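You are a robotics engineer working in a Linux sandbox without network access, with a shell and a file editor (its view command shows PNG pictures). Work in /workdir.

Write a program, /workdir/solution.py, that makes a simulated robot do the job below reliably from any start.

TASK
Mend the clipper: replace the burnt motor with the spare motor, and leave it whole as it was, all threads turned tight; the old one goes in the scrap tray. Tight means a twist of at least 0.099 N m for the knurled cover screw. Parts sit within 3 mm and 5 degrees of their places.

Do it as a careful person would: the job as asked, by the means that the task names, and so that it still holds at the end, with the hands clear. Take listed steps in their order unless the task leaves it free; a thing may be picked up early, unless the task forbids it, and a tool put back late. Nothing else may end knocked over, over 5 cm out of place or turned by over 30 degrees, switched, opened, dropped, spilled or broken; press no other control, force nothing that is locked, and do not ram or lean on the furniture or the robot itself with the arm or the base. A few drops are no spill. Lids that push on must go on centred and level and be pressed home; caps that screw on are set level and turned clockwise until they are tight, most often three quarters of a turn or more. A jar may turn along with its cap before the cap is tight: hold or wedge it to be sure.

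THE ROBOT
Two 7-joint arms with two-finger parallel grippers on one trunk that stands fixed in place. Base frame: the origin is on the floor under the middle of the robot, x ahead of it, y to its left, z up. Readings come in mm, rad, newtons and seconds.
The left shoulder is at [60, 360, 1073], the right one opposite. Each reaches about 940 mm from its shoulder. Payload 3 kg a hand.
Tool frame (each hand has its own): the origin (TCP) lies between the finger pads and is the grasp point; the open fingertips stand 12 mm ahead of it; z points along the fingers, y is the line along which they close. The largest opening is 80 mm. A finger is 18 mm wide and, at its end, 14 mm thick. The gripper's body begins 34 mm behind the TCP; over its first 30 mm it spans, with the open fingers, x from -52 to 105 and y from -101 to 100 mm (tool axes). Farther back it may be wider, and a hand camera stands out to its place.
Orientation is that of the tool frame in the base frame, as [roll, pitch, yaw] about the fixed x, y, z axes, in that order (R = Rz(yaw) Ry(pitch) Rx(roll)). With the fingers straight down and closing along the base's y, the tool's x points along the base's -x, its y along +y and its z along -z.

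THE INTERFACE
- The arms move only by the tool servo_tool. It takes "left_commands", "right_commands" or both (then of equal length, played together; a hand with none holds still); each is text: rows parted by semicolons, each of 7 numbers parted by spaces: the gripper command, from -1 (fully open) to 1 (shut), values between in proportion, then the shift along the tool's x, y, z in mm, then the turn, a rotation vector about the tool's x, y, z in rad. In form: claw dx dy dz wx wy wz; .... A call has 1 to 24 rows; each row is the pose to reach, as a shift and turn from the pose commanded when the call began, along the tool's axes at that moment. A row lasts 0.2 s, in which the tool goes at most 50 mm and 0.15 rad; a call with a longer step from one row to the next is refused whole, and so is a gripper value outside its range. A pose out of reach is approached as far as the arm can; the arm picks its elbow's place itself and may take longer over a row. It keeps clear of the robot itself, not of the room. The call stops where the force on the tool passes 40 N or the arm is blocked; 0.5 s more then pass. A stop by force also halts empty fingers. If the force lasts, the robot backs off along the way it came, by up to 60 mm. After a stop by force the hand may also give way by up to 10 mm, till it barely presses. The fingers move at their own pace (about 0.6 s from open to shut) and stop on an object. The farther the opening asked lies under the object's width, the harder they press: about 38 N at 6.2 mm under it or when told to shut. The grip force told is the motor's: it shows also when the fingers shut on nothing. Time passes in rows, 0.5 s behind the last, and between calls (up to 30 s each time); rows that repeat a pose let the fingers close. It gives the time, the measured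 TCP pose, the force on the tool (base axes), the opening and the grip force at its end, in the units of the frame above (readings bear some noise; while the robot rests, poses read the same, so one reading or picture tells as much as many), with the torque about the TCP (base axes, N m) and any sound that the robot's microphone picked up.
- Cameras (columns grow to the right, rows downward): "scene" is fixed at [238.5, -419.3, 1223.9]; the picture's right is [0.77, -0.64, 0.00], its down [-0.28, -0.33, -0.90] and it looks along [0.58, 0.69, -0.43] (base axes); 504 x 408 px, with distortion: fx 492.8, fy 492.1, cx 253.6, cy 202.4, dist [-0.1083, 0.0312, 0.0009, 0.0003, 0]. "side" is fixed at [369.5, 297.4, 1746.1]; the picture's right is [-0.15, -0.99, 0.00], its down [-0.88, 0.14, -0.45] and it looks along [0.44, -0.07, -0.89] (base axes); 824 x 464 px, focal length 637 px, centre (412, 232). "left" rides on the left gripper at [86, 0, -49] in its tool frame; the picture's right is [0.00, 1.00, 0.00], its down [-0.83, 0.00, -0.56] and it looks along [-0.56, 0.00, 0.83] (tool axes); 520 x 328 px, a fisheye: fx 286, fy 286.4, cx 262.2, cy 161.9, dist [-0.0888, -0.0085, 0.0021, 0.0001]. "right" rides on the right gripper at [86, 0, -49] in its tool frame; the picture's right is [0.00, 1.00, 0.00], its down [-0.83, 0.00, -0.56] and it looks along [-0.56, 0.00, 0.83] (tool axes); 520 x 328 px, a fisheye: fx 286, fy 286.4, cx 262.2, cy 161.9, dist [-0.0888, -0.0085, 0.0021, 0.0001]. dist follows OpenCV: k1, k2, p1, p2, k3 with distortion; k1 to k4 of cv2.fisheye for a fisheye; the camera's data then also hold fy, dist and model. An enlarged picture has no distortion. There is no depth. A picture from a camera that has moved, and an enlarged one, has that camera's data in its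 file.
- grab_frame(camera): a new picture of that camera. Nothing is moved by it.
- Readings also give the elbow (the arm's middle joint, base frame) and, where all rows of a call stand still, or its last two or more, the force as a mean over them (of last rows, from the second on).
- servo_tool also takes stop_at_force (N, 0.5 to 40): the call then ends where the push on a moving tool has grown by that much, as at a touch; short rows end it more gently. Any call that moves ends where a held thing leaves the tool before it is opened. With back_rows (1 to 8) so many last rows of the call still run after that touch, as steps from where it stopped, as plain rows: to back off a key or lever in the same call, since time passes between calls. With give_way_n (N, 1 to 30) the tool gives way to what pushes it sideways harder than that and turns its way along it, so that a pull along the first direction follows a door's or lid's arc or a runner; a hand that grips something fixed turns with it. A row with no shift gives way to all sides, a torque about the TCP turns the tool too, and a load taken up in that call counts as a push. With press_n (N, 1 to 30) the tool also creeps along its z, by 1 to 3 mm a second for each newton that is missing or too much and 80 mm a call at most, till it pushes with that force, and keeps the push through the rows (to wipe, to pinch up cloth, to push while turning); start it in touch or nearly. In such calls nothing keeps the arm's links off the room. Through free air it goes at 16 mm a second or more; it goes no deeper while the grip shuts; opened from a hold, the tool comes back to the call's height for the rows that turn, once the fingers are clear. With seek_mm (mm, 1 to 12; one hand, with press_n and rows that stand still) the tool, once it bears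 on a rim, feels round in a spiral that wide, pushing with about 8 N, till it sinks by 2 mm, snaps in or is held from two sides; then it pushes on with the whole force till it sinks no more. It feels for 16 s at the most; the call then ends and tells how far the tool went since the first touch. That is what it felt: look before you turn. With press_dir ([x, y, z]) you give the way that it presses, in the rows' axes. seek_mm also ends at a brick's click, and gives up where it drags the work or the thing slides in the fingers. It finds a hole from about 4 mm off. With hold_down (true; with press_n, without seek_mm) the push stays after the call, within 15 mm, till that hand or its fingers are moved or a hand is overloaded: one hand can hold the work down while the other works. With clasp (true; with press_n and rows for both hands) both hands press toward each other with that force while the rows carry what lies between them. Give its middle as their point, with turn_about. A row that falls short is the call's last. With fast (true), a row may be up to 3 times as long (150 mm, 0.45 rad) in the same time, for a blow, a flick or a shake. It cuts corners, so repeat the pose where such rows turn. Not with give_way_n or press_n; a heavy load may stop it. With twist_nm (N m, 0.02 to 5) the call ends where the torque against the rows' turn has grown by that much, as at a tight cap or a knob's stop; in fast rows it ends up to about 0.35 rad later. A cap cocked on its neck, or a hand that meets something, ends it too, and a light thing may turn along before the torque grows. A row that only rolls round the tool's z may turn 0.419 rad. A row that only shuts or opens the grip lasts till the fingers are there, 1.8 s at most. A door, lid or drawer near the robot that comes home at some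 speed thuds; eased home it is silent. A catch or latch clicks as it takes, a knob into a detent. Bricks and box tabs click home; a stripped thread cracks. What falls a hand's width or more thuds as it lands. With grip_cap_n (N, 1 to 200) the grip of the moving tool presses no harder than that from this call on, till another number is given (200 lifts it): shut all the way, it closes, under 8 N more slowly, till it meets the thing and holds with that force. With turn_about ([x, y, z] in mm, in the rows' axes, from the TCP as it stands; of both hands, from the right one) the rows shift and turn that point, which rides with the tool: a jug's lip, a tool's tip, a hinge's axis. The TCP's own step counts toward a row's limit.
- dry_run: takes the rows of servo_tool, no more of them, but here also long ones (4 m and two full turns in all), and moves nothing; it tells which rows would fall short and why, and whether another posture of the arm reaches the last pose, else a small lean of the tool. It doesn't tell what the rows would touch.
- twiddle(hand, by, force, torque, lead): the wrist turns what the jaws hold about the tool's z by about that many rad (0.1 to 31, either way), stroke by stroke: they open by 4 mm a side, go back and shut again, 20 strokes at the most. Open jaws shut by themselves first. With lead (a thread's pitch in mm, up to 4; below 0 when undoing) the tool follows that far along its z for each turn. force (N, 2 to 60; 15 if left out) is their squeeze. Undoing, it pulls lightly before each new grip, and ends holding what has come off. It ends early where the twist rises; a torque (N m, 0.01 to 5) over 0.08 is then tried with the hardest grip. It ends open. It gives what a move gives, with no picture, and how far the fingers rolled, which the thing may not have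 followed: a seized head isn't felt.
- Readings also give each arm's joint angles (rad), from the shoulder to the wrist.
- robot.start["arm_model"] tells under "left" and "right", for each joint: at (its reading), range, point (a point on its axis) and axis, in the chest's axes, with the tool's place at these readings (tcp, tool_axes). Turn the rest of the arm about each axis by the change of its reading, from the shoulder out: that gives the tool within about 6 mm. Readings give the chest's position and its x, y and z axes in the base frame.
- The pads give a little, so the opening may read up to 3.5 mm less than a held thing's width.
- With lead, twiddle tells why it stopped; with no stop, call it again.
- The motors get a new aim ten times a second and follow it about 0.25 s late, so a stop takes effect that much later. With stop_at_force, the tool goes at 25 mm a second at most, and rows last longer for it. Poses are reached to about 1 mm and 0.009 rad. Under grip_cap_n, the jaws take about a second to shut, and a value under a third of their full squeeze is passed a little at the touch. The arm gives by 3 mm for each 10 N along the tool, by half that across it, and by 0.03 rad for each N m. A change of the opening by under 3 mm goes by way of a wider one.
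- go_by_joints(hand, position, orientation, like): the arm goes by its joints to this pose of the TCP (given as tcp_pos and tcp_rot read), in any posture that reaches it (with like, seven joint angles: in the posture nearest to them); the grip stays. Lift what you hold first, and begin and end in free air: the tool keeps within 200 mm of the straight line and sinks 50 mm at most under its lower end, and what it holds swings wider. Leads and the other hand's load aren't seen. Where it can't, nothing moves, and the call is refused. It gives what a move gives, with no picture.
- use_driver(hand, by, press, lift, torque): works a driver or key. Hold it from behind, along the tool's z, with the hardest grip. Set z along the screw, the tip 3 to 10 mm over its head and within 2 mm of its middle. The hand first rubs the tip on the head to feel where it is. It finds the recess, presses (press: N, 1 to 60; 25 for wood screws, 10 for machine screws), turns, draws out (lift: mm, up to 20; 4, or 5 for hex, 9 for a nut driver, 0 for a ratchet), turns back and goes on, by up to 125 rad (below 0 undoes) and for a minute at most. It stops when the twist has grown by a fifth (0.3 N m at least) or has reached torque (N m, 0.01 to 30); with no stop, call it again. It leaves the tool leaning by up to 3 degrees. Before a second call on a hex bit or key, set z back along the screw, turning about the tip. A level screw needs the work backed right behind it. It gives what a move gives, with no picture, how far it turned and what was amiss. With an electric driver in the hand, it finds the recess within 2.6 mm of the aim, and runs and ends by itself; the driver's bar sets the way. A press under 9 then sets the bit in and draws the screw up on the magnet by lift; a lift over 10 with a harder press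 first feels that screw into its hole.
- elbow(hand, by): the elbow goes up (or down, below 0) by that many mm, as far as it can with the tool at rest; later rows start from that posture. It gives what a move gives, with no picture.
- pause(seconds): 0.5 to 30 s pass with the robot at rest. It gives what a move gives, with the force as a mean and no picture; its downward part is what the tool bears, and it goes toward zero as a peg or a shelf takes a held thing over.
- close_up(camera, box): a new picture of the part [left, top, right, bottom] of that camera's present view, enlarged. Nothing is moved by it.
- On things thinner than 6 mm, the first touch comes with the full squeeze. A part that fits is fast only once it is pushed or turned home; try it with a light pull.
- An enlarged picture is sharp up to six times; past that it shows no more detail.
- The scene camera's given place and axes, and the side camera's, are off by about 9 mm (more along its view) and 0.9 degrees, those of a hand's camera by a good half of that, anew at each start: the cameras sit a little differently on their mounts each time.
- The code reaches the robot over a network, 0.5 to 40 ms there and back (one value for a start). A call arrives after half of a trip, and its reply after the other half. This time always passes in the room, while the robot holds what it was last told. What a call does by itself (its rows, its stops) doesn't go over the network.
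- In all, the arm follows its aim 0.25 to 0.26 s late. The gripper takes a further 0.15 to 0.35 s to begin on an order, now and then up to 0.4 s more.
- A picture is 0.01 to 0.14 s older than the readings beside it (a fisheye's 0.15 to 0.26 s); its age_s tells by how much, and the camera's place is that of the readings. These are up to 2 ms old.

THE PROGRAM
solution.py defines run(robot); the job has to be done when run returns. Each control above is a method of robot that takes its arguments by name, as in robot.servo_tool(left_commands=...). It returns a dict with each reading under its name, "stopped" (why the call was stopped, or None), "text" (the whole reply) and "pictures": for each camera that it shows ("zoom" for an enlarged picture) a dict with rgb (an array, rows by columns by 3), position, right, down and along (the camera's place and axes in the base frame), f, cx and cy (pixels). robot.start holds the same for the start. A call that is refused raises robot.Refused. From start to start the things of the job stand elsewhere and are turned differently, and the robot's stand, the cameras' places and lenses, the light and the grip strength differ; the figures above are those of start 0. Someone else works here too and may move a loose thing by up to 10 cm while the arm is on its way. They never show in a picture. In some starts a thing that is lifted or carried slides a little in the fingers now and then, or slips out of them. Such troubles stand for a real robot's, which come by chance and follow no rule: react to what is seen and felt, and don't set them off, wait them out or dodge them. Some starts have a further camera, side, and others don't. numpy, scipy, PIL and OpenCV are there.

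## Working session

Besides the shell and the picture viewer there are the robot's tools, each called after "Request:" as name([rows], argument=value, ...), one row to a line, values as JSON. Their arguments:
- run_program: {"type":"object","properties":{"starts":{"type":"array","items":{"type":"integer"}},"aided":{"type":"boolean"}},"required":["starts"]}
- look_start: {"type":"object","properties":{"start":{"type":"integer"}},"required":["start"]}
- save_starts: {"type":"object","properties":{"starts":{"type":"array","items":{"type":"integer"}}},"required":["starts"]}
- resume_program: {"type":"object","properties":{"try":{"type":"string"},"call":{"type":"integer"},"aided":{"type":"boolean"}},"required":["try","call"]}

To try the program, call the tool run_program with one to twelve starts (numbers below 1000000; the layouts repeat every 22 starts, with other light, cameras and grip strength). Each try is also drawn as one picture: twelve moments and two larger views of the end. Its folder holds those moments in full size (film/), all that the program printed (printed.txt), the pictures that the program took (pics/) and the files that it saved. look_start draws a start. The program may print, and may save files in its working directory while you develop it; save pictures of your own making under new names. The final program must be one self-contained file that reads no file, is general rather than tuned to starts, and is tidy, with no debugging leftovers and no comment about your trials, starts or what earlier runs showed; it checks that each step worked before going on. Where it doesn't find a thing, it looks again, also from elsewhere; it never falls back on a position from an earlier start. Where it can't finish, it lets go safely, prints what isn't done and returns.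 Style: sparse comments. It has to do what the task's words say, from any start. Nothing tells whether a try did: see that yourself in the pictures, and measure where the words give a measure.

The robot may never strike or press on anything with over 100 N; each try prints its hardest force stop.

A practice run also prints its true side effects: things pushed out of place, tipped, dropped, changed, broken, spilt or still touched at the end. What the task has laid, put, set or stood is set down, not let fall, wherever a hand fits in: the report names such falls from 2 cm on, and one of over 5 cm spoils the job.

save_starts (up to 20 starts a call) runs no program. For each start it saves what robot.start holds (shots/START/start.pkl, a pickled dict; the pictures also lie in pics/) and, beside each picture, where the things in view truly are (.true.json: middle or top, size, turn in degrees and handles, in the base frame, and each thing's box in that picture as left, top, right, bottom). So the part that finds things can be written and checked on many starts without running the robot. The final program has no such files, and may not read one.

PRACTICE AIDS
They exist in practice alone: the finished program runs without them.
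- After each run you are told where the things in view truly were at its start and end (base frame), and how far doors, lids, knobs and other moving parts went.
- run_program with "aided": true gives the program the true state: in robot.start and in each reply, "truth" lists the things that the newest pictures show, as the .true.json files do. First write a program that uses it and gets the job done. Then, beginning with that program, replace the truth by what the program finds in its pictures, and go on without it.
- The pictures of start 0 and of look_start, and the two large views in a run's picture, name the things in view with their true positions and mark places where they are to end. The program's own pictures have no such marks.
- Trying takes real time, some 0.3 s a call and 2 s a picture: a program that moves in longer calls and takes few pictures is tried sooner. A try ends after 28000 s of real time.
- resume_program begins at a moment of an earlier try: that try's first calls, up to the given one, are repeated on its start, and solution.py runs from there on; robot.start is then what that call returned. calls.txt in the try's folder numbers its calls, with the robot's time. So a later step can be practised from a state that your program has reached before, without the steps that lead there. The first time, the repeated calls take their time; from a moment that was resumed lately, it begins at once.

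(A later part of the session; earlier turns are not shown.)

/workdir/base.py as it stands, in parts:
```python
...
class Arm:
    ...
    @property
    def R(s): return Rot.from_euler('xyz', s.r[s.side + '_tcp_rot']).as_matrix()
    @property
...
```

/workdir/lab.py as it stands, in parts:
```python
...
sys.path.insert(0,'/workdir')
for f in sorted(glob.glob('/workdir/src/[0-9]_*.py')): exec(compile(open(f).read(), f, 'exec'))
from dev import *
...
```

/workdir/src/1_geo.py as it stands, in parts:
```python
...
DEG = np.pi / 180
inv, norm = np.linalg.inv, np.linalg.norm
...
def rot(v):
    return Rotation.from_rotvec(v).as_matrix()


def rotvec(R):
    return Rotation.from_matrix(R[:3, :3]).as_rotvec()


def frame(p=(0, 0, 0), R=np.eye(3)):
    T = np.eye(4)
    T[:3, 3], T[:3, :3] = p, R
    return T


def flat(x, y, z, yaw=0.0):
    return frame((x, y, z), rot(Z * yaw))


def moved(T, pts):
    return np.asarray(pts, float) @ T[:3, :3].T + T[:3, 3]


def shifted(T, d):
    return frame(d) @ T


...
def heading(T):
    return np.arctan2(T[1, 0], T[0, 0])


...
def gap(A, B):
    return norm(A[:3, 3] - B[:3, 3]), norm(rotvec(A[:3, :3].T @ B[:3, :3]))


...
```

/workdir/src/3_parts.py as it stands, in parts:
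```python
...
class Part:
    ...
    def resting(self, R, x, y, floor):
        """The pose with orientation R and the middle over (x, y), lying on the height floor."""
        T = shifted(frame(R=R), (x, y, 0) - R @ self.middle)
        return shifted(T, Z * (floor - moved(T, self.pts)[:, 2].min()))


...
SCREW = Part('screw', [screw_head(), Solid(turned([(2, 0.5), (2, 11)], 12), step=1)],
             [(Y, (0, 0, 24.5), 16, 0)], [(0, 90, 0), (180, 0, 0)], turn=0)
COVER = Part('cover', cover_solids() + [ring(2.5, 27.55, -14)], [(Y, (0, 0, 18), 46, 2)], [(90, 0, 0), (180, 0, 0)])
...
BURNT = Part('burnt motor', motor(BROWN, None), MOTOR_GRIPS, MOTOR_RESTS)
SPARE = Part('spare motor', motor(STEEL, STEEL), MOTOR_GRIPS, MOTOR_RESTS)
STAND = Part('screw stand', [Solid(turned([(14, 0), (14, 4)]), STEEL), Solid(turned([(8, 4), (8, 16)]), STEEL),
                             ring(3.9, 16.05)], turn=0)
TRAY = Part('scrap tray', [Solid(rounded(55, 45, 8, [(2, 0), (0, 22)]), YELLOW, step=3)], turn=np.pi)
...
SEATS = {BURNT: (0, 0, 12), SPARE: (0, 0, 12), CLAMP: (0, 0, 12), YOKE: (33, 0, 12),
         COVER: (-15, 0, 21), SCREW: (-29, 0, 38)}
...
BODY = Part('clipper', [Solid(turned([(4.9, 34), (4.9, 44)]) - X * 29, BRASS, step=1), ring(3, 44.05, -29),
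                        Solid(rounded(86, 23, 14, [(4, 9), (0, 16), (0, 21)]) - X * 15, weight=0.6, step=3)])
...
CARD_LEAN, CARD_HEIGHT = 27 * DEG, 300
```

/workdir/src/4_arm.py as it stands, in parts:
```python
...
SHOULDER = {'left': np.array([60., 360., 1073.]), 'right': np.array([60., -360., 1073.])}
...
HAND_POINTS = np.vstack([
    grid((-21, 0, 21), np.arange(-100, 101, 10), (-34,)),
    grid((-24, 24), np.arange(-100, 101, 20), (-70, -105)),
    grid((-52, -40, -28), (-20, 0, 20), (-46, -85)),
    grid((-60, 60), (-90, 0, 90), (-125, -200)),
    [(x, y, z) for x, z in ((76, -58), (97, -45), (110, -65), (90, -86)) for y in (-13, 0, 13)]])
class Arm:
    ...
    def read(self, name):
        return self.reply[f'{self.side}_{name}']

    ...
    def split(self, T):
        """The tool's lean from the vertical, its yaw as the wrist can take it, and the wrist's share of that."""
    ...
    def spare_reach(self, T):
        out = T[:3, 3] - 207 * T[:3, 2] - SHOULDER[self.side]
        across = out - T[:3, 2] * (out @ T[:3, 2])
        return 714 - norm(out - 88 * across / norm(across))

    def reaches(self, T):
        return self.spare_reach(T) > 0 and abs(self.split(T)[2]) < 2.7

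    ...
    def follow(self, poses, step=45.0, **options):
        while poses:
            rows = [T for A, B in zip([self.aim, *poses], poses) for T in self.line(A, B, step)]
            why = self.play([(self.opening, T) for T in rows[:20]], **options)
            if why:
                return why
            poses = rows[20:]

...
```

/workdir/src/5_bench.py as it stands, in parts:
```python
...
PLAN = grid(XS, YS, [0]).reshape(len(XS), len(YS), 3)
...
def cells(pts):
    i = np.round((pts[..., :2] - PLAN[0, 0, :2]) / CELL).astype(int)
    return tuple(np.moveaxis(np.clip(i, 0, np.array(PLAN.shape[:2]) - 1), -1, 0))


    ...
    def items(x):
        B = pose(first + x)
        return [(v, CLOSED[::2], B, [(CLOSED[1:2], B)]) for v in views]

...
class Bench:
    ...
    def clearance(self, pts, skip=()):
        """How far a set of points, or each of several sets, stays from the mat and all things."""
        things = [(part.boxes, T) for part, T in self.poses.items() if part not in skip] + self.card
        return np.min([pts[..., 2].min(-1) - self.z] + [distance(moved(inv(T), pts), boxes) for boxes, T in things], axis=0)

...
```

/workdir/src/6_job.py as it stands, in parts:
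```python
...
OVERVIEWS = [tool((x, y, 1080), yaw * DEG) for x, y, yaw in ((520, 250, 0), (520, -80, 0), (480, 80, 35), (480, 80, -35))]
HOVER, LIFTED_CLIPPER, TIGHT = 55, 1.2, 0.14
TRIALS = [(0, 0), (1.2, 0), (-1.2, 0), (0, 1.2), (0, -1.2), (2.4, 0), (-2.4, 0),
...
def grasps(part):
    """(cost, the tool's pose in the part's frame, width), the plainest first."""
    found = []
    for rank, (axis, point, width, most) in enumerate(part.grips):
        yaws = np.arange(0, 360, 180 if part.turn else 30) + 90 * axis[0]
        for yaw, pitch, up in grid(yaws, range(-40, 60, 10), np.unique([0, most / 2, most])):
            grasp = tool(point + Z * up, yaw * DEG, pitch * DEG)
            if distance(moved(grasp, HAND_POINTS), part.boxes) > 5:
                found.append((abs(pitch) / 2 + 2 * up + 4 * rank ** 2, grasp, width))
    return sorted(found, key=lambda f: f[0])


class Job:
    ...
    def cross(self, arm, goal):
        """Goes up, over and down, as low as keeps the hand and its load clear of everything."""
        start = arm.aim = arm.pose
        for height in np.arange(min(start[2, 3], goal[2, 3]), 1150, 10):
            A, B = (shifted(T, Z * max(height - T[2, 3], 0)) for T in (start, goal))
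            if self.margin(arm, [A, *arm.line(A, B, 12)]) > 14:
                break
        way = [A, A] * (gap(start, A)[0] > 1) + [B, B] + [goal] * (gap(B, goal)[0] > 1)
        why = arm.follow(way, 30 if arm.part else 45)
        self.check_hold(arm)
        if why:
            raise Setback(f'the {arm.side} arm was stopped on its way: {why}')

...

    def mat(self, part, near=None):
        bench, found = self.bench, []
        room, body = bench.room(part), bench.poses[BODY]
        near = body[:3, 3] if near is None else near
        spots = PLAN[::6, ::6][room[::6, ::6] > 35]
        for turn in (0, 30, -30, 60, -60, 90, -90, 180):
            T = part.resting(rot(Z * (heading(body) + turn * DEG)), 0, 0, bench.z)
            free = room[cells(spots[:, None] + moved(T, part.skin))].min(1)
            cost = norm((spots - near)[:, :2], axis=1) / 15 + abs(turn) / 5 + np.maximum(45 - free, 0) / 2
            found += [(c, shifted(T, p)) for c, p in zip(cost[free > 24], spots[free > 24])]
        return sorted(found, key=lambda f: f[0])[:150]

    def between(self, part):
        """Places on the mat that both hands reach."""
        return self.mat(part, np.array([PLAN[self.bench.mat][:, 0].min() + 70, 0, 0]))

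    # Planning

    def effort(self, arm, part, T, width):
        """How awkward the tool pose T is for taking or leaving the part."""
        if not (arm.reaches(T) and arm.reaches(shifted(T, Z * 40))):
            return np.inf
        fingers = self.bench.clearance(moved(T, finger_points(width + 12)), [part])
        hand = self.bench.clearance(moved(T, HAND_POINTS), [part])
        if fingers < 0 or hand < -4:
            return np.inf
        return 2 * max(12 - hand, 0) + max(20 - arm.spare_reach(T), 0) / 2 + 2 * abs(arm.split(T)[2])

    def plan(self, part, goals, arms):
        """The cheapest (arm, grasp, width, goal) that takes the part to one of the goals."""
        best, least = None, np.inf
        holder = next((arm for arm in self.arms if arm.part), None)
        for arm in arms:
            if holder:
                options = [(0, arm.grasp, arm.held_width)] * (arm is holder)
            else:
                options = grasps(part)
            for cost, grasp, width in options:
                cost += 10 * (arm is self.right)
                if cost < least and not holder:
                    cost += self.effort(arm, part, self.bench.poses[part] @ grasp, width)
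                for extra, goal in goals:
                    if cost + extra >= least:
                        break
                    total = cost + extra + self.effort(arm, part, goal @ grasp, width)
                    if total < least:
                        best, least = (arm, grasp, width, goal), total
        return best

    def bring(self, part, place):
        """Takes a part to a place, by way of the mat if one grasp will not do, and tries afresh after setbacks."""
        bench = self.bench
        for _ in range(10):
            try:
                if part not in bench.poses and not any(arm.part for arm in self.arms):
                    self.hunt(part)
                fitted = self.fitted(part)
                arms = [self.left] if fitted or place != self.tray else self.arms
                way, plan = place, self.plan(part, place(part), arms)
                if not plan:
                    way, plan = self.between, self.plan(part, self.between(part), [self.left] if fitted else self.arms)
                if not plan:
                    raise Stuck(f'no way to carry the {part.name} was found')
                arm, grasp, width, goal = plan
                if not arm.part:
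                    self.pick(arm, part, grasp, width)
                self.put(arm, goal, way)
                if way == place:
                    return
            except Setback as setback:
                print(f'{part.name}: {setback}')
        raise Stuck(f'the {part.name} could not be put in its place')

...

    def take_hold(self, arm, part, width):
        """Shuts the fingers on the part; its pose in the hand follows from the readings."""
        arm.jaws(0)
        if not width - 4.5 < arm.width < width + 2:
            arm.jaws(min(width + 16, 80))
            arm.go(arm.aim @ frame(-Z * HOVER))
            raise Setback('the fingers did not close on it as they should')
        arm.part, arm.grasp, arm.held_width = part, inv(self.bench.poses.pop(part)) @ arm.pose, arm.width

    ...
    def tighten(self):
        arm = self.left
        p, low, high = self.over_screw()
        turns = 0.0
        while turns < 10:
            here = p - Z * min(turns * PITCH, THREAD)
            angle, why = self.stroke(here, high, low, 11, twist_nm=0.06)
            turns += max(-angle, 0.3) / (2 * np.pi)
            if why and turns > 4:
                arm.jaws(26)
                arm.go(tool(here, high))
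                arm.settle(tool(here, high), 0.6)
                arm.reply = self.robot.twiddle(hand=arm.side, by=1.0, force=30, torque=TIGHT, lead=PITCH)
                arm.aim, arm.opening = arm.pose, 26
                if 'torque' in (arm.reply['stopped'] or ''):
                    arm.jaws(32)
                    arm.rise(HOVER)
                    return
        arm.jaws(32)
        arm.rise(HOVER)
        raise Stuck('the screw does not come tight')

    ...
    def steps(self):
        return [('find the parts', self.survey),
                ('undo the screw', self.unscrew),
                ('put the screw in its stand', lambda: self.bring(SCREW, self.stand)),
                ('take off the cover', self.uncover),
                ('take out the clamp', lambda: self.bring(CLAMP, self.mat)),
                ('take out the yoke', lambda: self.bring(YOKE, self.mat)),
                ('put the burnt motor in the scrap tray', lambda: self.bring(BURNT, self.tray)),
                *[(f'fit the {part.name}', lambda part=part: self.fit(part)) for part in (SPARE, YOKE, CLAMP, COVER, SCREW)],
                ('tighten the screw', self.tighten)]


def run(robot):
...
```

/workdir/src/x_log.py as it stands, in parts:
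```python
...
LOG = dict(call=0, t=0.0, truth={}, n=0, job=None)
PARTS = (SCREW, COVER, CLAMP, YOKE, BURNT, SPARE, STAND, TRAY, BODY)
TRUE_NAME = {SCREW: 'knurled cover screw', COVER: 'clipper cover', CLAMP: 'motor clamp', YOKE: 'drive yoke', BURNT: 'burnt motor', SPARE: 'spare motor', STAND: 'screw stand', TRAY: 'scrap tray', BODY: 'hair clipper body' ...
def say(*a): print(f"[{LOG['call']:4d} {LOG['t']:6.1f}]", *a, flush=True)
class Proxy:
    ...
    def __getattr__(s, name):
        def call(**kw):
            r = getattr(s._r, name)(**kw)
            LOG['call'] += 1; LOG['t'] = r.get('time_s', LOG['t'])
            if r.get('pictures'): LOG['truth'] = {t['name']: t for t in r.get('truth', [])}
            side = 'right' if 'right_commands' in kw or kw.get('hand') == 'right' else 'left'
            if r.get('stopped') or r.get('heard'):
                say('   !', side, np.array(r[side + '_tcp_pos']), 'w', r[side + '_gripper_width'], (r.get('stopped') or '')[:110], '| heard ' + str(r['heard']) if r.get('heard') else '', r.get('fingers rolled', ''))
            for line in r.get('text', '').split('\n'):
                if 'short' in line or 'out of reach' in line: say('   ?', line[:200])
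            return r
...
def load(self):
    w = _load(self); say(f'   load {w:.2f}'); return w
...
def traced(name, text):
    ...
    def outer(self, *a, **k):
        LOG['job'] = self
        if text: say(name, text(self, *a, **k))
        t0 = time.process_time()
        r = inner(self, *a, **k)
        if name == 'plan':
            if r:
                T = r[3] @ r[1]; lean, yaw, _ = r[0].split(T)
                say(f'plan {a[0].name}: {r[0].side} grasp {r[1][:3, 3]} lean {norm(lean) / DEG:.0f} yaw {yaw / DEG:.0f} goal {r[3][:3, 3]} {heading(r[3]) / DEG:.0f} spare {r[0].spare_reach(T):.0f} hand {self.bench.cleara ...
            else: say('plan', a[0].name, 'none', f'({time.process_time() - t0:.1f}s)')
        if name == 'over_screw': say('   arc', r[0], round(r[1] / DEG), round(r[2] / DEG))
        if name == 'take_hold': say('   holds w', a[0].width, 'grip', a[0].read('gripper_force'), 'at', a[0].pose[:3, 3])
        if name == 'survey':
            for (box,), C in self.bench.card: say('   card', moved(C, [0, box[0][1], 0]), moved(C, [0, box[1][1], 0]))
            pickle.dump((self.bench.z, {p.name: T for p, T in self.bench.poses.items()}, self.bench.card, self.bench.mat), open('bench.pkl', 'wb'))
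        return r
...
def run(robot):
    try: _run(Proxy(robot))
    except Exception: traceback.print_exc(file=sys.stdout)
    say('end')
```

```bash
cd /workdir; python3 - <<'E'
s=open('src/6_job.py').read()
s=s.replace('''        way = [A, A] * (gap(start, A)[0] > 1) + [B, B] + [goal] * (gap(B, goal)[0] > 1)
        why = arm.follow(way, 30 if arm.part else 45)
''','''        why = arm.follow([A, A, B, B, goal], 30 if arm.part else 45)
''')
s=s.replace("options = [(0, arm.grasp, arm.held_width)] * (arm is holder)","options = [(0, arm.grasp, arm.held_width)] if arm is holder else []")
open('src/6_job.py','w').write(s)
s=open('src/x_log.py').read()
s=s.replace('''def say(*a): print(f"[{LOG['call']:4d} {LOG['t']:6.1f}]", *a, flush=True)''','''import builtins
def say(*a):
    with open('log.txt', 'a') as f: builtins.print(f"[{LOG['call']:4d} {LOG['t']:4.0f}]", *a, file=f)
def print(*a):
    say('PRINT', *a); builtins.print(f"[{LOG['call']}]", *[str(x)[:200] for x in a], flush=True)''')
s=s.replace("traceback.print_exc(file=sys.stdout)","say(traceback.format_exc()); builtins.print('CRASH', traceback.format_exc()[-400:])")
open('src/x_log.py','w').write(s)
E
cat > mock.py <<'E'
# kinematic stand-in: checks row limits and the flow of the job, with perfect sight
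import sys, os, json, glob, pickle
os.makedirs('/tmp/mock', exist_ok=True); os.chdir('/tmp/mock')
src = ''.join(open(f).read() for f in sorted(glob.glob('/workdir/src/[0-9]_*.py')))
exec(compile(src, 'sol', 'exec'))
def world(n):
    f = sorted(glob.glob(f'/workdir/runs/*_start{n}/bench.pkl'))
    if f: return pickle.load(open(f[-1], 'rb'))
    T = {}
    for f in glob.glob(f'/workdir/shots/{n}/pics/*.true.json'):
        for t in json.load(open(f))['things']: T[t['name']] = t
    b = flat(*T['hair clipper body']['centre'][:2], 742, -np.pi / 2)
    P = {'clipper': b, 'screw stand': b @ frame((-175, 10, 0)), 'spare motor': SPARE.resting(rot(Z * T['spare motor']['yaw'] * DEG), *T['spare motor']['centre'][:2], 742),
         'scrap tray': flat(*(T['scrap tray'].get('top') or T['scrap tray']['centre'])[:2], 742, T['scrap tray']['yaw'] * DEG)}
    mat = (abs(PLAN[..., 0] - b[0, 3] - 40) < 210) & (abs(PLAN[..., 1] - 130) < 500)
    return 742, P, [([(np.array([0, 58, -100]), np.array([300, 480, 300]))], flat(b[0, 3] + 52, b[1, 3] + 29, 742) @ frame(R=rot(Y * CARD_LEAN)))], mat
class Robot:
    class Refused(Exception): pass
    def __init__(s, n):
        s.start = pickle.load(open('/workdir/shots/0/start.pkl', 'rb')); s.r = dict(s.start); s.t = 0; s.calls = 0; s.turn = 0; s.least = {}
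        s.T = {k: frame(s.start[k + '_tcp_pos'], Rotation.from_euler('xyz', s.start[k + '_tcp_rot']).as_matrix()) for k in ('left', 'right')}
    def reply(s, stopped=None):
        s.calls += 1; r = dict(s.r, stopped=stopped)
        for k, T in s.T.items():
            r[k + '_tcp_pos'] = T[:3, 3].copy(); r[k + '_tcp_rot'] = Rotation.from_matrix(T[:3, :3]).as_euler('xyz'); r[k + '_mean force'] = [0, 0, 0]
        return r
    def pause(s, seconds): s.t += seconds; return s.reply()
    def twiddle(s, **k): return s.reply('torque')
    def servo_tool(s, left_commands=None, right_commands=None, **o):
        k = 'left' if left_commands else 'right'; rows = np.array([r.split() for r in (left_commands or right_commands).split(';')], float)
        assert len(rows) <= 24; T0 = s.T[k]; arm = getattr(s.job, k); s.t += 0.5
        for row in rows:
            T = T0 @ frame(row[1:4], rot(row[4:])); d, a = gap(s.T[k], T); w = rotvec(inv(s.T[k]) @ T); s.t += 0.2
            assert d <= 50 and (a <= 0.15 or a <= 0.419 and norm(w[:2]) < 1e-3), (d, a)
            if arm.spare_reach(T) < -1: print('   short', k, T[:3, 3].round(), round(arm.spare_reach(T)))
            f = sys._getframe(); names = []
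            while f: names.append(f.f_code.co_name); (T_goal := f.f_locals.get('T')) is not None and f.f_code.co_name == 'put' and setattr(s, 'goal', T_goal); f = f.f_back
            if 'put' in names and 'lower' in names and T[2, 3] < s.goal[2, 3]: s.T[k] = s.goal; return s.reply('force')
            if 'twist_nm' in o:
                s.turn += a
                if s.turn > 38: return s.reply('torque')
            s.T[k] = T; op = (1 - row[0]) * 40
            wide = next((fr for fr in [sys._getframe(i) for i in range(1, len(names))] if fr.f_code.co_name == 'take_hold'), None)
            s.r[k + '_gripper_width'] = arm.held_width if arm.part else wide.f_locals['width'] - 1 if wide else max(op, 15)
        return s.reply()
for n in map(int, sys.argv[1:]):
    z, P, card, mat = world(n); robot = Robot(n); print('=== layout', n)
    P = {p: P[p.name] for p in (BODY, STAND, SPARE, TRAY)}
    Arm.photo = lambda self, p=None, half=None: 'view'
    def survey(self):
        robot.job = self; b = self.bench; b.z, b.card, b.mat = z, card, mat; b.poses = dict(P); b.poses.update({p: P[BODY] @ frame(SEATS[p]) for p in (COVER, SCREW)})
    Job.survey = survey; Bench.recheck = lambda *a, **k: True; Job.check_grasp = lambda *a, **k: None
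    if not hasattr(Job, 'plan0'): Job.plan0, Job.over0 = Job.plan, Job.over_screw
    import time
    def plan(self, part, goals, arms):
        t = time.time(); r = Job.plan0(self, part, goals, arms)
        if r:
            out = []
            for T in ([self.bench.poses[part] @ r[1]] if part in self.bench.poses else []) + [r[3] @ r[1]]:
                lean, yaw, _ = r[0].split(T); out.append(f'{T[:3, 3].round()} yaw {yaw / DEG:.0f} reach {r[0].spare_reach(T):.0f} hand {self.bench.clearance(moved(T, HAND_POINTS), [part]):.0f}')
            print(f'{part.name:12s} {r[0].side} z{r[1][2, 3]:.0f} lean {norm(lean) / DEG:.0f}:', ' -> '.join(out), f'{time.time() - t:.1f}s' * (time.time() - t > 1))
        else: print(part.name, 'no plan', f'{time.time() - t:.1f}s')
        return r
    def over(self):
        r = Job.over0(self); print('arc', round(r[1] / DEG), round(r[2] / DEG)); return r
    Job.plan, Job.over_screw = plan, over
    run(robot); print('calls', robot.calls, 'time', round(robot.t))
E
python3 mock.py 0 17 2>&1 | tail -60
```

```text
=== layout 0
arc -40 90
screw        left z24 lean 0: [800. 380. 772.] yaw -15 reach 55 hand 16 
cover        left z18 lean 0: [790. 220. 781.] yaw -90 reach 53 hand 29 -> [695. 190. 760.] yaw -90 reach 135 hand 18 
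clamp        left z24 lean 0: [790. 205. 778.] yaw -90 reach 50 hand 26 -> [740.  40. 766.] yaw -90 reach 43 hand 34 
yoke         left z23 lean 0: [790. 172. 777.] yaw -90 reach 42 hand 36 -> [695. 340. 765.] yaw -90 reach 157 hand 29 
burnt motor  left z24 lean 30: [790. 205. 778.] yaw 90 reach 60 hand 11 -> [857.   3. 770.] yaw -203 reach 1 hand 20 
spare motor no plan 0.1s
spare motor  right z15 lean 0: [757. -96. 757.] yaw 55 reach 48 hand 47 -> [690. -27. 757.] yaw -60 reach 80 hand 18 
spare motor  left z22 lean 0: [690. -27. 764.] yaw -60 reach 54 hand 24 -> [790. 205. 776.] yaw -90 reach 50 hand 24 
yoke         left z23 lean 0: [695. 340. 765.] yaw -90 reach 157 hand 29 -> [790. 172. 777.] yaw -90 reach 42 hand 36 
clamp        left z24 lean 0: [740.  40. 766.] yaw -90 reach 43 hand 34 -> [790. 205. 778.] yaw -90 reach 50 hand 26 
cover        left z18 lean 10: [695. 190. 760.] yaw -90 reach 125 hand 12 -> [790. 220. 781.] yaw -90 reach 46 hand 25 
screw        left z24 lean 0: [800. 380. 772.] yaw -15 reach 55 hand 16 -> [790. 234. 809.] yaw -60 reach 59 hand 15 
arc -45 95
The clipper is mended.
calls 225 time 411
=== layout 17
arc -40 100
screw        left z24 lean 0: [850. 380. 772.] yaw -20 reach 6 hand 16 
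cover        left z18 lean 0: [840. 220. 781.] yaw -90 reach 4 hand 29 -> [740. 190. 760.] yaw -90 reach 92 hand 18 
clamp        left z24 lean 0: [840. 205. 778.] yaw -90 reach 1 hand 26 -> [740. 340. 766.] yaw -90 reach 113 hand 30 
yoke no plan 0.3s
yoke         left z23 lean 10: [840. 172. 777.] yaw -90 reach 1 hand 30 -> [740. -35. 765.] yaw -90 reach 24 hand 30 
yoke no plan 0.2s
yoke         left z23 lean 10: [740. -35. 765.] yaw -90 reach 24 hand 30 -> [740. -35. 765.] yaw -90 reach 24 hand 30 
yoke no plan 0.2s
yoke         left z23 lean 10: [740. -35. 765.] yaw -90 reach 24 hand 30 -> [740. -35. 765.] yaw -90 reach 24 hand 30 
yoke no plan 0.2s
yoke         left z23 lean 10: [740. -35. 765.] yaw -90 reach 24 hand 30 -> [740. -35. 765.] yaw -90 reach 24 hand 30 
yoke no plan 0.2s
yoke         left z23 lean 10: [740. -35. 765.] yaw -90 reach 24 hand 30 -> [740. -35. 765.] yaw -90 reach 24 hand 30 
yoke no plan 0.2s
yoke         left z23 lean 10: [740. -35. 765.] yaw -90 reach 24 hand 30 -> [740. -35. 765.] yaw -90 reach 24 hand 30 
yoke no plan 0.2s
yoke         left z23 lean 10: [740. -35. 765.] yaw -90 reach 24 hand 30 -> [740. -35. 765.] yaw -90 reach 24 hand 30 
yoke no plan 0.2s
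yoke         left z23 lean 10: [740. -35. 765.] yaw -90 reach 24 hand 30 -> [740. -35. 765.] yaw -90 reach 24 hand 30 
yoke no plan 0.2s
yoke         left z23 lean 10: [740. -35. 765.] yaw -90 reach 24 hand 30 -> [740. -35. 765.] yaw -90 reach 24 hand 30 
yoke no plan 0.4s
yoke         left z23 lean 10: [740. -35. 765.] yaw -90 reach 24 hand 30 -> [740. -35. 765.] yaw -90 reach 24 hand 30 
Stopped: the yoke could not be put in its place. Not done: take out the yoke; put the burnt motor in the scrap tray; fit the spare motor; fit the yoke; fit the clamp; fit the cover; fit the screw; tighten the screw
calls 184 time 289
```

```bash
cd /workdir; python3 - <<'E'
s=open('src/6_job.py').read()
s=s.replace("return sorted(found, key=lambda f: f[0])[:150]","return sorted(found, key=lambda f: f[0])")
s=s.replace("max(20 - arm.spare_reach(T), 0) / 2","max(15 - arm.spare_reach(T), 0)")
s=s.replace('''        """The cheapest (arm, grasp, width, goal) that takes the part to one of the goals."""''','''        """The cheapest (arm, grasp, width, goal) that takes the part to one of the goals, and its cost."""''')
s=s.replace('''                        best, least = (arm, grasp, width, goal), total
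        return best
''','''                        best, least = (arm, grasp, width, goal), total
        return best, least
''')
s=s.replace('''                way, plan = place, self.plan(part, place(part), arms)
                if not plan:
                    way, plan = self.between, self.plan(part, self.between(part), [self.left] if fitted else self.arms)
''','''                way, (plan, cost) = place, self.plan(part, place(part), arms)
                if cost > AWKWARD and place != self.mat and not (staged and plan):
                    detour, first = self.plan(part, self.between(part), [self.left] if fitted else self.arms)
                    if first + AWKWARD / 2 < cost:
                        way, plan = self.between, detour
''')
s=s.replace('''                if way == place:
                    return
''','''                if way == place:
                    return
                staged = True
''')
s=s.replace('''        bench = self.bench
        for _ in range(10):''','''        bench, staged = self.bench, False
        for _ in range(10):''')
s=s.replace("HOVER, LIFTED_CLIPPER, TIGHT = 55, 1.2, 0.14","HOVER, LIFTED_CLIPPER, TIGHT, AWKWARD = 55, 1.2, 0.14, 40")
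open('src/6_job.py','w').write(s)
s=open('src/x_log.py').read()
s=s.replace('''            if r:
                T = r[3] @ r[1]; lean, yaw, _ = r[0].split(T)
                say(f'plan {a[0].name}: {r[0].side} grasp {r[1][:3, 3]} lean {norm(lean) / DEG:.0f} yaw {yaw / DEG:.0f} goal {r[3][:3, 3]} {heading(r[3]) / DEG:.0f} spare {r[0].spare_reach(T):.0f} hand''','''            if r[0]:
                q = r[0]; T = q[3] @ q[1]; lean, yaw, _ = q[0].split(T)
                say(f'plan {a[0].name} {r[1]:.0f}: {q[0].side} grasp {q[1][:3, 3]} lean {norm(lean) / DEG:.0f} yaw {yaw / DEG:.0f} goal {q[3][:3, 3]} {heading(q[3]) / DEG:.0f} spare {q[0].spare_reach(T):.0f} hand''')
open('src/x_log.py','w').write(s)
s=open('mock.py').read()
s=s.replace("r = Job.plan0(self, part, goals, arms)","r, cost = Job.plan0(self, part, goals, arms)").replace("{part.name:12s} {r[0].side}","{part.name:12s} {cost:.0f} {r[0].side}").replace('''f'{time.time() - t:.1f}s')
        return r''','''f'{time.time() - t:.1f}s')
        return r, cost''')
open('mock.py','w').write(s)
E
python3 mock.py 17 2>&1 | tail -60;  python3 mock.py 0 1 2 3 4 5 6 7 8 9 10 11 12 13 14 16 18 19 2>&1 | grep -E "===|motor|short|Stop|Error"|cut -c1-150
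```

```text
=== layout 17
arc -40 100
screw        10 left z24 lean 0: [850. 380. 772.] yaw -20 reach 6 hand 16 
cover        21 left z18 lean 0: [840. 220. 781.] yaw -90 reach 4 hand 29 -> [740. 190. 760.] yaw -90 reach 92 hand 18 
clamp        27 left z24 lean 10: [840. 205. 778.] yaw -90 reach 7 hand 22 -> [740. 340. 766.] yaw -90 reach 113 hand 27 
yoke         36 left z23 lean 10: [840. 172. 777.] yaw -90 reach 1 hand 30 -> [770. 400. 765.] yaw -90 reach 80 hand 27 
burnt motor  45 left z24 lean 30: [840. 205. 778.] yaw 90 reach 11 hand 11 -> [846.   1. 770.] yaw -207 reach 9 hand 20 
burnt motor  25 left z22 lean 10: [840. 205. 776.] yaw -90 reach 6 hand 20 -> [725. -56. 764.] yaw -90 reach 26 hand 29 
spare motor  23 left z22 lean 0: [739.  32. 764.] yaw -186 reach 40 hand 27 -> [840. 205. 776.] yaw -90 reach 1 hand 24 
yoke         22 left z23 lean 10: [770. 400. 765.] yaw -90 reach 80 hand 27 -> [840. 172. 777.] yaw -90 reach 1 hand 30 
clamp        16 left z24 lean 10: [740. 340. 766.] yaw -90 reach 113 hand 27 -> [840. 205. 778.] yaw -90 reach 7 hand 22 
cover        20 left z20 lean 0: [740. 190. 762.] yaw -90 reach 92 hand 10 -> [840. 220. 783.] yaw -90 reach 5 hand 31 
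screw        6 left z24 lean 10: [850. 380. 772.] yaw -30 reach 32 hand 12 -> [840. 234. 809.] yaw -45 reach 36 hand 21 
arc -45 95
The clipper is mended.
calls 210 time 387
=== layout 0
burnt motor  56 left z24 lean 30: [790. 205. 778.] yaw 90 reach 60 hand 11 -> [857.   3. 770.] yaw -203 reach 1 hand 20 
burnt motor  8 left z22 lean 0: [790. 205. 776.] yaw -90 reach 50 hand 24 -> [680. -26. 764.] yaw -90 reach 64 hand 34 
burnt motor  58 right z22 lean 40: [680. -26. 764.] yaw 90 reach 9 hand 19 -> [858.  -6. 768.] yaw 217 reach 10 hand 15 2.0s
   short right [680.   9. 806.] -8
   short right [680.   9. 806.] -8
   short right [680.   9. 806.] -8
spare motor no plan 0.1s
spare motor  23 right z15 lean 0: [757. -96. 757.] yaw 55 reach 48 hand 47 -> [690. -27. 757.] yaw -60 reach 80 hand 18 
spare motor  6 left z22 lean 0: [690. -27. 764.] yaw -60 reach 54 hand 24 -> [790. 205. 776.] yaw -90 reach 50 hand 24 
=== layout 1
burnt motor  41 left z24 lean 30: [790. 155. 778.] yaw 90 reach 54 hand 11 -> [ 742. -170.  770.] yaw -210 reach 9 hand 20 
burnt motor  22 left z22 lean 0: [790. 155. 776.] yaw -90 reach 38 hand 24 -> [ 665. -101.  764.] yaw -90 reach 34 hand 34 
spare motor  6 left z22 lean 0: [696. -42. 764.] yaw -44 reach 42 hand 28 -> [790. 155. 776.] yaw -90 reach 38 hand 24 
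=== layout 2
burnt motor  5 left z22 lean 0: [690. 105. 776.] yaw -90 reach 116 hand 24 -> [ 637. -159.  768.] yaw -87 reach 19 hand 38 
spare motor no plan 0.2s
spare motor  25 right z15 lean 0: [ 747. -112.  757.] yaw 219 reach 62 hand 26 -> [590. -56. 757.] yaw 90 reach 180 hand 27 
spare motor  5 left z22 lean 0: [590. -56. 764.] yaw -90 reach 119 hand 34 -> [690. 105. 776.] yaw -90 reach 116 hand 24 
=== layout 3
burnt motor no plan 0.6s
burnt motor  20 left z22 lean 0: [740.  55. 776.] yaw -90 reach 51 hand 24 -> [ 620. -101.  764.] yaw -90 reach 69 hand 24 
burnt motor  11 right z15 lean 0: [ 620. -101.  757.] yaw 90 reach 174 hand 18 -> [ 793. -205.  761.] yaw 52 reach 45 hand 28 1.0s
spare motor no plan 0.2s
spare motor  27 right z15 lean 0: [ 779. -104.  757.] yaw -18 reach 30 hand 22 -> [ 635. -176.  757.] yaw 90 reach 187 hand 27 
spare motor  10 left z22 lean 10: [ 635. -176.  764.] yaw -90 reach 30 hand 26 -> [740.  55. 776.] yaw -90 reach 63 hand 20 
=== layout 4
burnt motor  5 left z22 lean 0: [690. 105. 776.] yaw -90 reach 116 hand 24 -> [643. -93. 768.] yaw -86 reach 56 hand 38 
spare motor  8 left z22 lean 0: [773.  44. 764.] yaw 5 reach 15 hand 33 -> [690. 105. 776.] yaw -90 reach 116 hand 24 
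=== layout 5
burnt motor  5 left z22 lean 0: [690. 105. 776.] yaw -90 reach 116 hand 24 -> [601. -90. 768.] yaw -83 reach 91 hand 36 
spare motor no plan 0.3s
spare motor  42 left z15 lean 20: [810.   2. 757.] yaw -59 reach 11 hand 17 -> [804. 138. 757.] yaw 60 reach 27 hand 12 1.8s
spare motor  40 left z24 lean 40: [804. 138. 766.] yaw -120 reach 29 hand 8 -> [690. 105. 778.] yaw -90 reach 48 hand 11 
=== layout 6
burnt motor  41 left z24 lean 30: [790. 155. 778.] yaw 90 reach 54 hand 11 -> [ 742. -170.  770.] yaw -210 reach 9 hand 20 1.1s
burnt motor  17 left z22 lean 0: [790. 155. 776.] yaw -90 reach 38 hand 24 -> [665. -71. 764.] yaw -90 reach 51 hand 34 
burnt motor  11 right z15 lean 0: [665. -71. 757.] yaw 90 reach 121 hand 28 -> [ 754. -167.  761.] yaw 60 reach 73 hand 31 1.1s
spare motor no plan 0.1s
spare motor  52 right z15 lean 20: [836. -51. 757.] yaw 209 reach 15 hand 20 -> [800. -35. 757.] yaw 180 reach 37 hand 13 3.9s
spare motor no plan 0.4s
spare motor  46 right z15 lean 10: [800. -35. 757.] yaw 0 reach 14 hand 11 -> [785. -35. 757.] yaw 0 reach 27 hand 18 1.1s
spare motor  62 left z24 lean 40: [785. -26. 766.] yaw 90 reach 14 hand 10 -> [790. 155. 778.] yaw 90 reach 54 hand 3 
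=== layout 7
burnt motor no plan 0.7s
burnt motor  29 left z22 lean 10: [790. 105. 776.] yaw -90 reach 33 hand 20 -> [ 665. -146.  764.] yaw -90 reach 26 hand 18 
burnt motor  11 right z15 lean 0: [ 665. -146.  757.] yaw 90 reach 150 hand 25 -> [ 754. -217.  761.] yaw 60 reach 84 hand 31 
spare motor  10 left z22 lean 0: [667.  44. 764.] yaw 66 reach 109 hand 24 -> [790. 105. 776.] yaw -90 reach 23 hand 24 
=== layout 8
burnt motor  5 left z22 lean 0: [790. 105. 776.] yaw -90 reach 23 hand 24 -> [706. -58. 768.] yaw -85 reach 25 hand 33 
spare motor no plan 0.1s
spare motor  42 right z22 lean 30: [853. -62. 764.] yaw 49 reach 16 hand 12 -> [ 815. -101.  764.] yaw 90 reach 17 hand 12 1.7s
spare motor no plan 0.1s
spare motor  37 right z15 lean 20: [ 815. -101.  757.] yaw 90 reach 12 hand 18 -> [ 815. -116.  757.] yaw 90 reach 15 hand 24 
spare motor no plan 0.1s
spare motor  34 right z15 lean 20: [ 815. -116.  757.] yaw 90 reach 15 hand 24 -> [ 815. -116.  757.] yaw 90 reach 15 hand 24 
spare motor no plan 0.1s
spare motor  34 right z15 lean 20: [ 815. -116.  757.] yaw 90 reach 15 hand 24 -> [ 815. -116.  757.] yaw 90 reach 15 hand 24 
spare motor no plan 0.1s
spare motor  34 right z15 lean 20: [ 815. -116.  757.] yaw 90 reach 15 hand 24 -> [ 815. -116.  757.] yaw 90 reach 15 hand 24 
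spare motor no plan 0.1s
spare motor  34 right z15 lean 20: [ 815. -116.  757.] yaw 90 reach 15 hand 24 -> [ 815. -116.  757.] yaw 90 reach 15 hand 24 
spare motor no plan 0.1s
spare motor  34 right z15 lean 20: [ 815. -116.  757.] yaw 90 reach 15 hand 24 -> [ 815. -116.  757.] yaw 90 reach 15 hand 24 
spare motor no plan 0.1s
spare motor  34 right z15 lean 20: [ 815. -116.  757.] yaw 90 reach 15 hand 24 -> [ 815. -116.  757.] yaw 90 reach 15 hand 24 
spare motor no plan 0.1s
spare motor  34 right z15 lean 20: [ 815. -116.  757.] yaw 90 reach 15 hand 24 -> [ 815. -116.  757.] yaw 90 reach 15 hand 24 
spare motor no plan 0.1s
spare motor  34 right z15 lean 20: [ 815. -116.  757.] yaw 90 reach 15 hand 24 -> [ 815. -116.  757.] yaw 90 reach 15 hand 24 
Stopped: the spare motor could not be put in its place. Not done: fit the spare motor; fit the yoke; fit the clamp; fit the cover; fit the screw; tigh
=== layout 9
burnt motor no plan 0.6s
burnt motor  29 left z22 lean 10: [790. 105. 776.] yaw -90 reach 33 hand 20 -> [ 665. -146.  764.] yaw -90 reach 26 hand 18 
burnt motor  11 right z15 lean 0: [ 665. -146.  757.] yaw 90 reach 150 hand 25 -> [ 754. -217.  761.] yaw 60 reach 84 hand 31 
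spare motor  6 left z22 lean 0: [664.  49. 764.] yaw -111 reach 114 hand 29 -> [790. 105. 776.] yaw -90 reach 23 hand 24 
=== layout 10
burnt motor  17 left z23 lean 20: [690. 105. 777.] yaw -90 reach 135 hand 16 -> [ 648. -216.  769.] yaw -75 reach 22 hand 30 
spare motor  6 left z22 lean 0: [566.  96. 764.] yaw -107 reach 221 hand 29 -> [690. 105. 776.] yaw -90 reach 116 hand 24 
=== layout 11
burnt motor  5 left z22 lean 0: [690. 105. 776.] yaw -90 reach 116 hand 24 -> [638. -75. 768.] yaw -86 reach 71 hand 38 
spare motor no plan 0.3s
spare motor  29 right z15 lean 0: [761. -37. 757.] yaw -68 reach 21 hand 25 -> [770. -71. 757.] yaw 90 reach 27 hand 25 2.6s
spare motor  59 left z24 lean 30: [770. -71. 766.] yaw -90 reach 4 hand 7 -> [690. 105. 778.] yaw -90 reach 140 hand 6 
=== layout 12
burnt motor  5 left z22 lean 0: [790. 205. 776.] yaw -90 reach 50 hand 24 -> [699.  -1. 768.] yaw -70 reach 61 hand 38 
spare motor  18 left z23 lean 20: [796. -11. 765.] yaw -58 reach 20 hand 17 -> [790. 205. 777.] yaw -90 reach 59 hand 16 
=== layout 13
burnt motor  34 left z23 lean 20: [690.  55. 777.] yaw -90 reach 119 hand 16 -> [ 644. -255.  769.] yaw -45 reach 6 hand 30 
spare motor  38 left z24 lean 40: [ 740. -178.  766.] yaw -195 reach 12 hand 13 -> [690.  55. 778.] yaw -90 reach 20 hand 11 
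=== layout 14
burnt motor  17 left z23 lean 20: [690. 105. 777.] yaw -90 reach 135 hand 16 -> [ 648. -216.  769.] yaw -75 reach 22 hand 30 
spare motor no plan 0.2s
spare motor  21 right z15 lean 10: [794. -48. 757.] yaw 62 reach 20 hand 21 -> [590. -71. 757.] yaw 90 reach 201 hand 20 
spare motor  5 left z22 lean 0: [590. -71. 764.] yaw -90 reach 110 hand 32 -> [690. 105. 776.] yaw -90 reach 116 hand 24 
=== layout 16
burnt motor  5 left z22 lean 0: [590. 105. 776.] yaw -90 reach 206 hand 24 -> [ 550. -216.  768.] yaw -90 reach 39 hand 38 
spare motor  7 left z22 lean 0: [684.  63. 764.] yaw -6 reach 102 hand 24 -> [590. 105. 776.] yaw -90 reach 206 hand 24 
=== layout 18
burnt motor  5 left z22 lean 0: [740. 105. 776.] yaw -90 reach 69 hand 24 -> [ 674. -115.  768.] yaw -78 reach 19 hand 38 
spare motor no plan 0.1s
spare motor  58 right z15 lean 20: [821. -38. 757.] yaw 180 reach 20 hand 23 -> [ 650. -245.  757.] yaw 0 reach 119 hand 16 
spare motor  64 left z24 lean 30: [ 650. -236.  766.] yaw -90 reach 12 hand 0 -> [740. 105. 778.] yaw -90 reach 93 hand 6 
=== layout 19
burnt motor  41 left z24 lean 30: [790. 155. 778.] yaw 90 reach 54 hand 11 -> [ 742. -170.  770.] yaw -210 reach 9 hand 20 
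burnt motor  17 left z22 lean 0: [790. 155. 776.] yaw -90 reach 38 hand 24 -> [665. -71. 764.] yaw -90 reach 51 hand 34 
burnt motor  11 right z15 lean 0: [665. -71. 757.] yaw 90 reach 121 hand 28 -> [ 754. -167.  761.] yaw 60 reach 73 hand 31 1.1s
spare motor no plan 0.1s
spare motor  89 left z19 lean 30: [847.   9. 761.] yaw -202 reach 9 hand 6 -> [695. 385. 761.] yaw -0 reach 45 hand 22 1.2s
spare motor  7 left z22 lean 0: [695. 394. 764.] yaw -90 reach 157 hand 29 -> [790. 155. 776.] yaw -90 reach 38 hand 24 
```

```bash
cd /workdir; python3 - <<'E'
s=open('src/6_job.py').read()
a=s.index("    def mat(self, part, near=None):"); b=s.index("    # Planning")
s=s[:a]+'''    def on_mat(self, part, near, arm):
        """Free places round the point near, from which that arm can take the part again."""
        bench, found = self.bench, []
        room = bench.room(part)
        spots = PLAN[::6, ::6][room[::6, ::6] > 30]
        far = norm((spots - near)[:, :2], axis=1) / 15
        far += np.maximum(norm((spots - SHOULDER[arm.side])[:, :2], axis=1) - 760, 0)
        for turn in range(-150, 181, 30):
            T = part.resting(rot(Z * (heading(bench.poses[BODY]) + turn * DEG)), 0, 0, bench.z)
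            free = room[cells(spots[:, None] + moved(T, part.skin))].min(1)
            cost = far + abs(turn) / 15 + np.maximum(42 - free, 0) / 2
            found += [(c, shifted(T, p)) for c, p in zip(cost[free > 22], spots[free > 22])]
        return sorted(found, key=lambda f: f[0])

    def mat(self, part):
        return self.on_mat(part, self.bench.poses[BODY][:3, 3] + (-90, 210, 0), self.left)

    def between(self, part):
        """Places where a part can wait for another grasp or the other hand."""
        poses = self.bench.poses
        taker = self.right if part is BURNT and poses[TRAY][1, 3] < 0 else self.left
        return self.on_mat(part, poses[BODY][:3, 3] * (1, 0, 0) - (100, 0, 0), taker)

'''+s[b:]
s=s.replace("if not (arm.reaches(T) and arm.reaches(shifted(T, Z * 40))):","if not (arm.reaches(T) and arm.reaches(shifted(T, Z * 40)) and arm.reaches(T @ frame(-Z * HOVER))):")
open('src/6_job.py','w').write(s)
E
python3 mock.py 0 3 5 6 8 11 13 17 18 19 2>&1 | grep -E "===|motor|short|Stop|Error"|cut -c1-150
```

```text
=== layout 0
burnt motor  56 left z24 lean 30: [790. 205. 778.] yaw 90 reach 60 hand 11 -> [857.   3. 770.] yaw -203 reach 1 hand 20 
burnt motor  6 left z22 lean 0: [790. 205. 776.] yaw -90 reach 50 hand 24 -> [695.   4. 764.] yaw -90 reach 66 hand 34 
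burnt motor  44 left z22 lean 40: [695.   4. 764.] yaw 90 reach 105 hand 24 -> [868.  12. 768.] yaw -203 reach 5 hand 13 1.7s
spare motor no plan 0.2s
spare motor  18 right z15 lean 0: [757. -96. 757.] yaw 55 reach 48 hand 47 -> [690.   3. 757.] yaw -60 reach 65 hand 29 
spare motor  6 left z22 lean 0: [690.   3. 764.] yaw -60 reach 69 hand 34 -> [790. 205. 776.] yaw -90 reach 50 hand 24 
=== layout 3
burnt motor no plan 0.6s
burnt motor  6 left z22 lean 0: [740.  55. 776.] yaw -90 reach 51 hand 24 -> [635.   4. 764.] yaw -90 reach 117 hand 29 
burnt motor  11 right z15 lean 0: [635.   4. 757.] yaw 90 reach 112 hand 22 -> [ 793. -205.  761.] yaw 52 reach 45 hand 31 1.2s
spare motor no plan 0.2s
spare motor  14 right z15 lean 0: [ 779. -104.  757.] yaw -18 reach 30 hand 22 -> [635.   4. 757.] yaw 90 reach 112 hand 22 
spare motor  5 left z22 lean 0: [635.   4. 764.] yaw -90 reach 117 hand 29 -> [740.  55. 776.] yaw -90 reach 51 hand 24 
=== layout 5
burnt motor  5 left z22 lean 0: [690. 105. 776.] yaw -90 reach 116 hand 24 -> [601. -90. 768.] yaw -83 reach 91 hand 38 
spare motor no plan 0.3s
spare motor  25 left z15 lean 20: [810.   2. 757.] yaw -59 reach 11 hand 17 -> [582.  14. 757.] yaw -210 reach 93 hand 16 
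spare motor  6 left z22 lean 0: [582.  14. 764.] yaw -30 reach 166 hand 29 -> [690. 105. 776.] yaw -90 reach 116 hand 24 
=== layout 6
burnt motor  41 left z24 lean 30: [790. 155. 778.] yaw 90 reach 54 hand 11 -> [ 742. -170.  770.] yaw -210 reach 9 hand 20 
burnt motor  6 left z22 lean 0: [790. 155. 776.] yaw -90 reach 38 hand 24 -> [695.   4. 764.] yaw -90 reach 66 hand 30 
burnt motor  11 right z15 lean 0: [695.   4. 757.] yaw 90 reach 61 hand 29 -> [ 754. -167.  761.] yaw 60 reach 73 hand 31 
spare motor no plan 0.1s
spare motor  45 right z15 lean 20: [836. -51. 757.] yaw 209 reach 15 hand 20 -> [695.  -5. 757.] yaw 180 reach 114 hand 25 2.3s
spare motor  6 left z22 lean 0: [695.   4. 764.] yaw -90 reach 66 hand 30 -> [790. 155. 776.] yaw -90 reach 38 hand 24 
=== layout 8
burnt motor  5 left z22 lean 0: [790. 105. 776.] yaw -90 reach 23 hand 24 -> [706. -58. 768.] yaw -85 reach 25 hand 33 
spare motor no plan 0.0s
spare motor  36 right z22 lean 30: [853. -62. 764.] yaw 49 reach 16 hand 12 -> [684.  63. 764.] yaw 60 reach 107 hand 12 
spare motor  7 left z22 lean 0: [684.  63. 764.] yaw -120 reach 102 hand 29 -> [790. 105. 776.] yaw -90 reach 23 hand 24 
=== layout 11
burnt motor  5 left z22 lean 0: [690. 105. 776.] yaw -90 reach 116 hand 24 -> [638. -75. 768.] yaw -86 reach 71 hand 38 
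spare motor no plan 0.4s
spare motor  16 right z15 lean 0: [761. -37. 757.] yaw -68 reach 21 hand 25 -> [575.  19. 757.] yaw 90 reach 152 hand 22 
spare motor  5 left z22 lean 0: [575.  19. 764.] yaw -90 reach 175 hand 29 -> [690. 105. 776.] yaw -90 reach 116 hand 24 
=== layout 13
burnt motor  34 left z23 lean 20: [690.  55. 777.] yaw -90 reach 119 hand 16 -> [ 644. -255.  769.] yaw -45 reach 6 hand 30 
spare motor  38 left z24 lean 40: [ 740. -178.  766.] yaw -195 reach 12 hand 13 -> [690.  55. 778.] yaw -90 reach 20 hand 11 
=== layout 17
burnt motor  45 left z24 lean 30: [840. 205. 778.] yaw 90 reach 11 hand 11 -> [846.   1. 770.] yaw -207 reach 9 hand 20 
burnt motor  24 left z22 lean 10: [840. 205. 776.] yaw -90 reach 6 hand 20 -> [740. -41. 764.] yaw -90 reach 21 hand 29 
burnt motor  30 left z23 lean 30: [740. -41. 765.] yaw -90 reach 43 hand 13 -> [834.  -1. 769.] yaw -42 reach 16 hand 15 
spare motor  23 left z22 lean 0: [739.  32. 764.] yaw -186 reach 40 hand 34 -> [840. 205. 776.] yaw -90 reach 1 hand 24 
=== layout 18
burnt motor  5 left z22 lean 0: [740. 105. 776.] yaw -90 reach 69 hand 24 -> [ 674. -115.  768.] yaw -78 reach 19 hand 38 
spare motor no plan 0.1s
spare motor  43 right z15 lean 20: [821. -38. 757.] yaw 180 reach 20 hand 23 -> [635.  -5. 757.] yaw 0 reach 54 hand 16 
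spare motor  5 left z22 lean 0: [635.   4. 764.] yaw -90 reach 117 hand 29 -> [740. 105. 776.] yaw -90 reach 69 hand 24 
=== layout 19
burnt motor  41 left z24 lean 30: [790. 155. 778.] yaw 90 reach 54 hand 11 -> [ 742. -170.  770.] yaw -210 reach 9 hand 20 
burnt motor  6 left z22 lean 0: [790. 155. 776.] yaw -90 reach 38 hand 24 -> [695.   4. 764.] yaw -90 reach 66 hand 30 
burnt motor  11 right z15 lean 0: [695.   4. 757.] yaw 90 reach 61 hand 29 -> [ 754. -167.  761.] yaw 60 reach 73 hand 31 
spare motor no plan 0.1s
spare motor  70 left z19 lean 30: [847.   9. 761.] yaw -202 reach 9 hand 6 -> [695.  -5. 761.] yaw 60 reach 50 hand 18 1.6s
spare motor  7 left z22 lean 0: [687.  -1. 764.] yaw -30 reach 70 hand 29 -> [790. 155. 776.] yaw -90 reach 38 hand 24 
```

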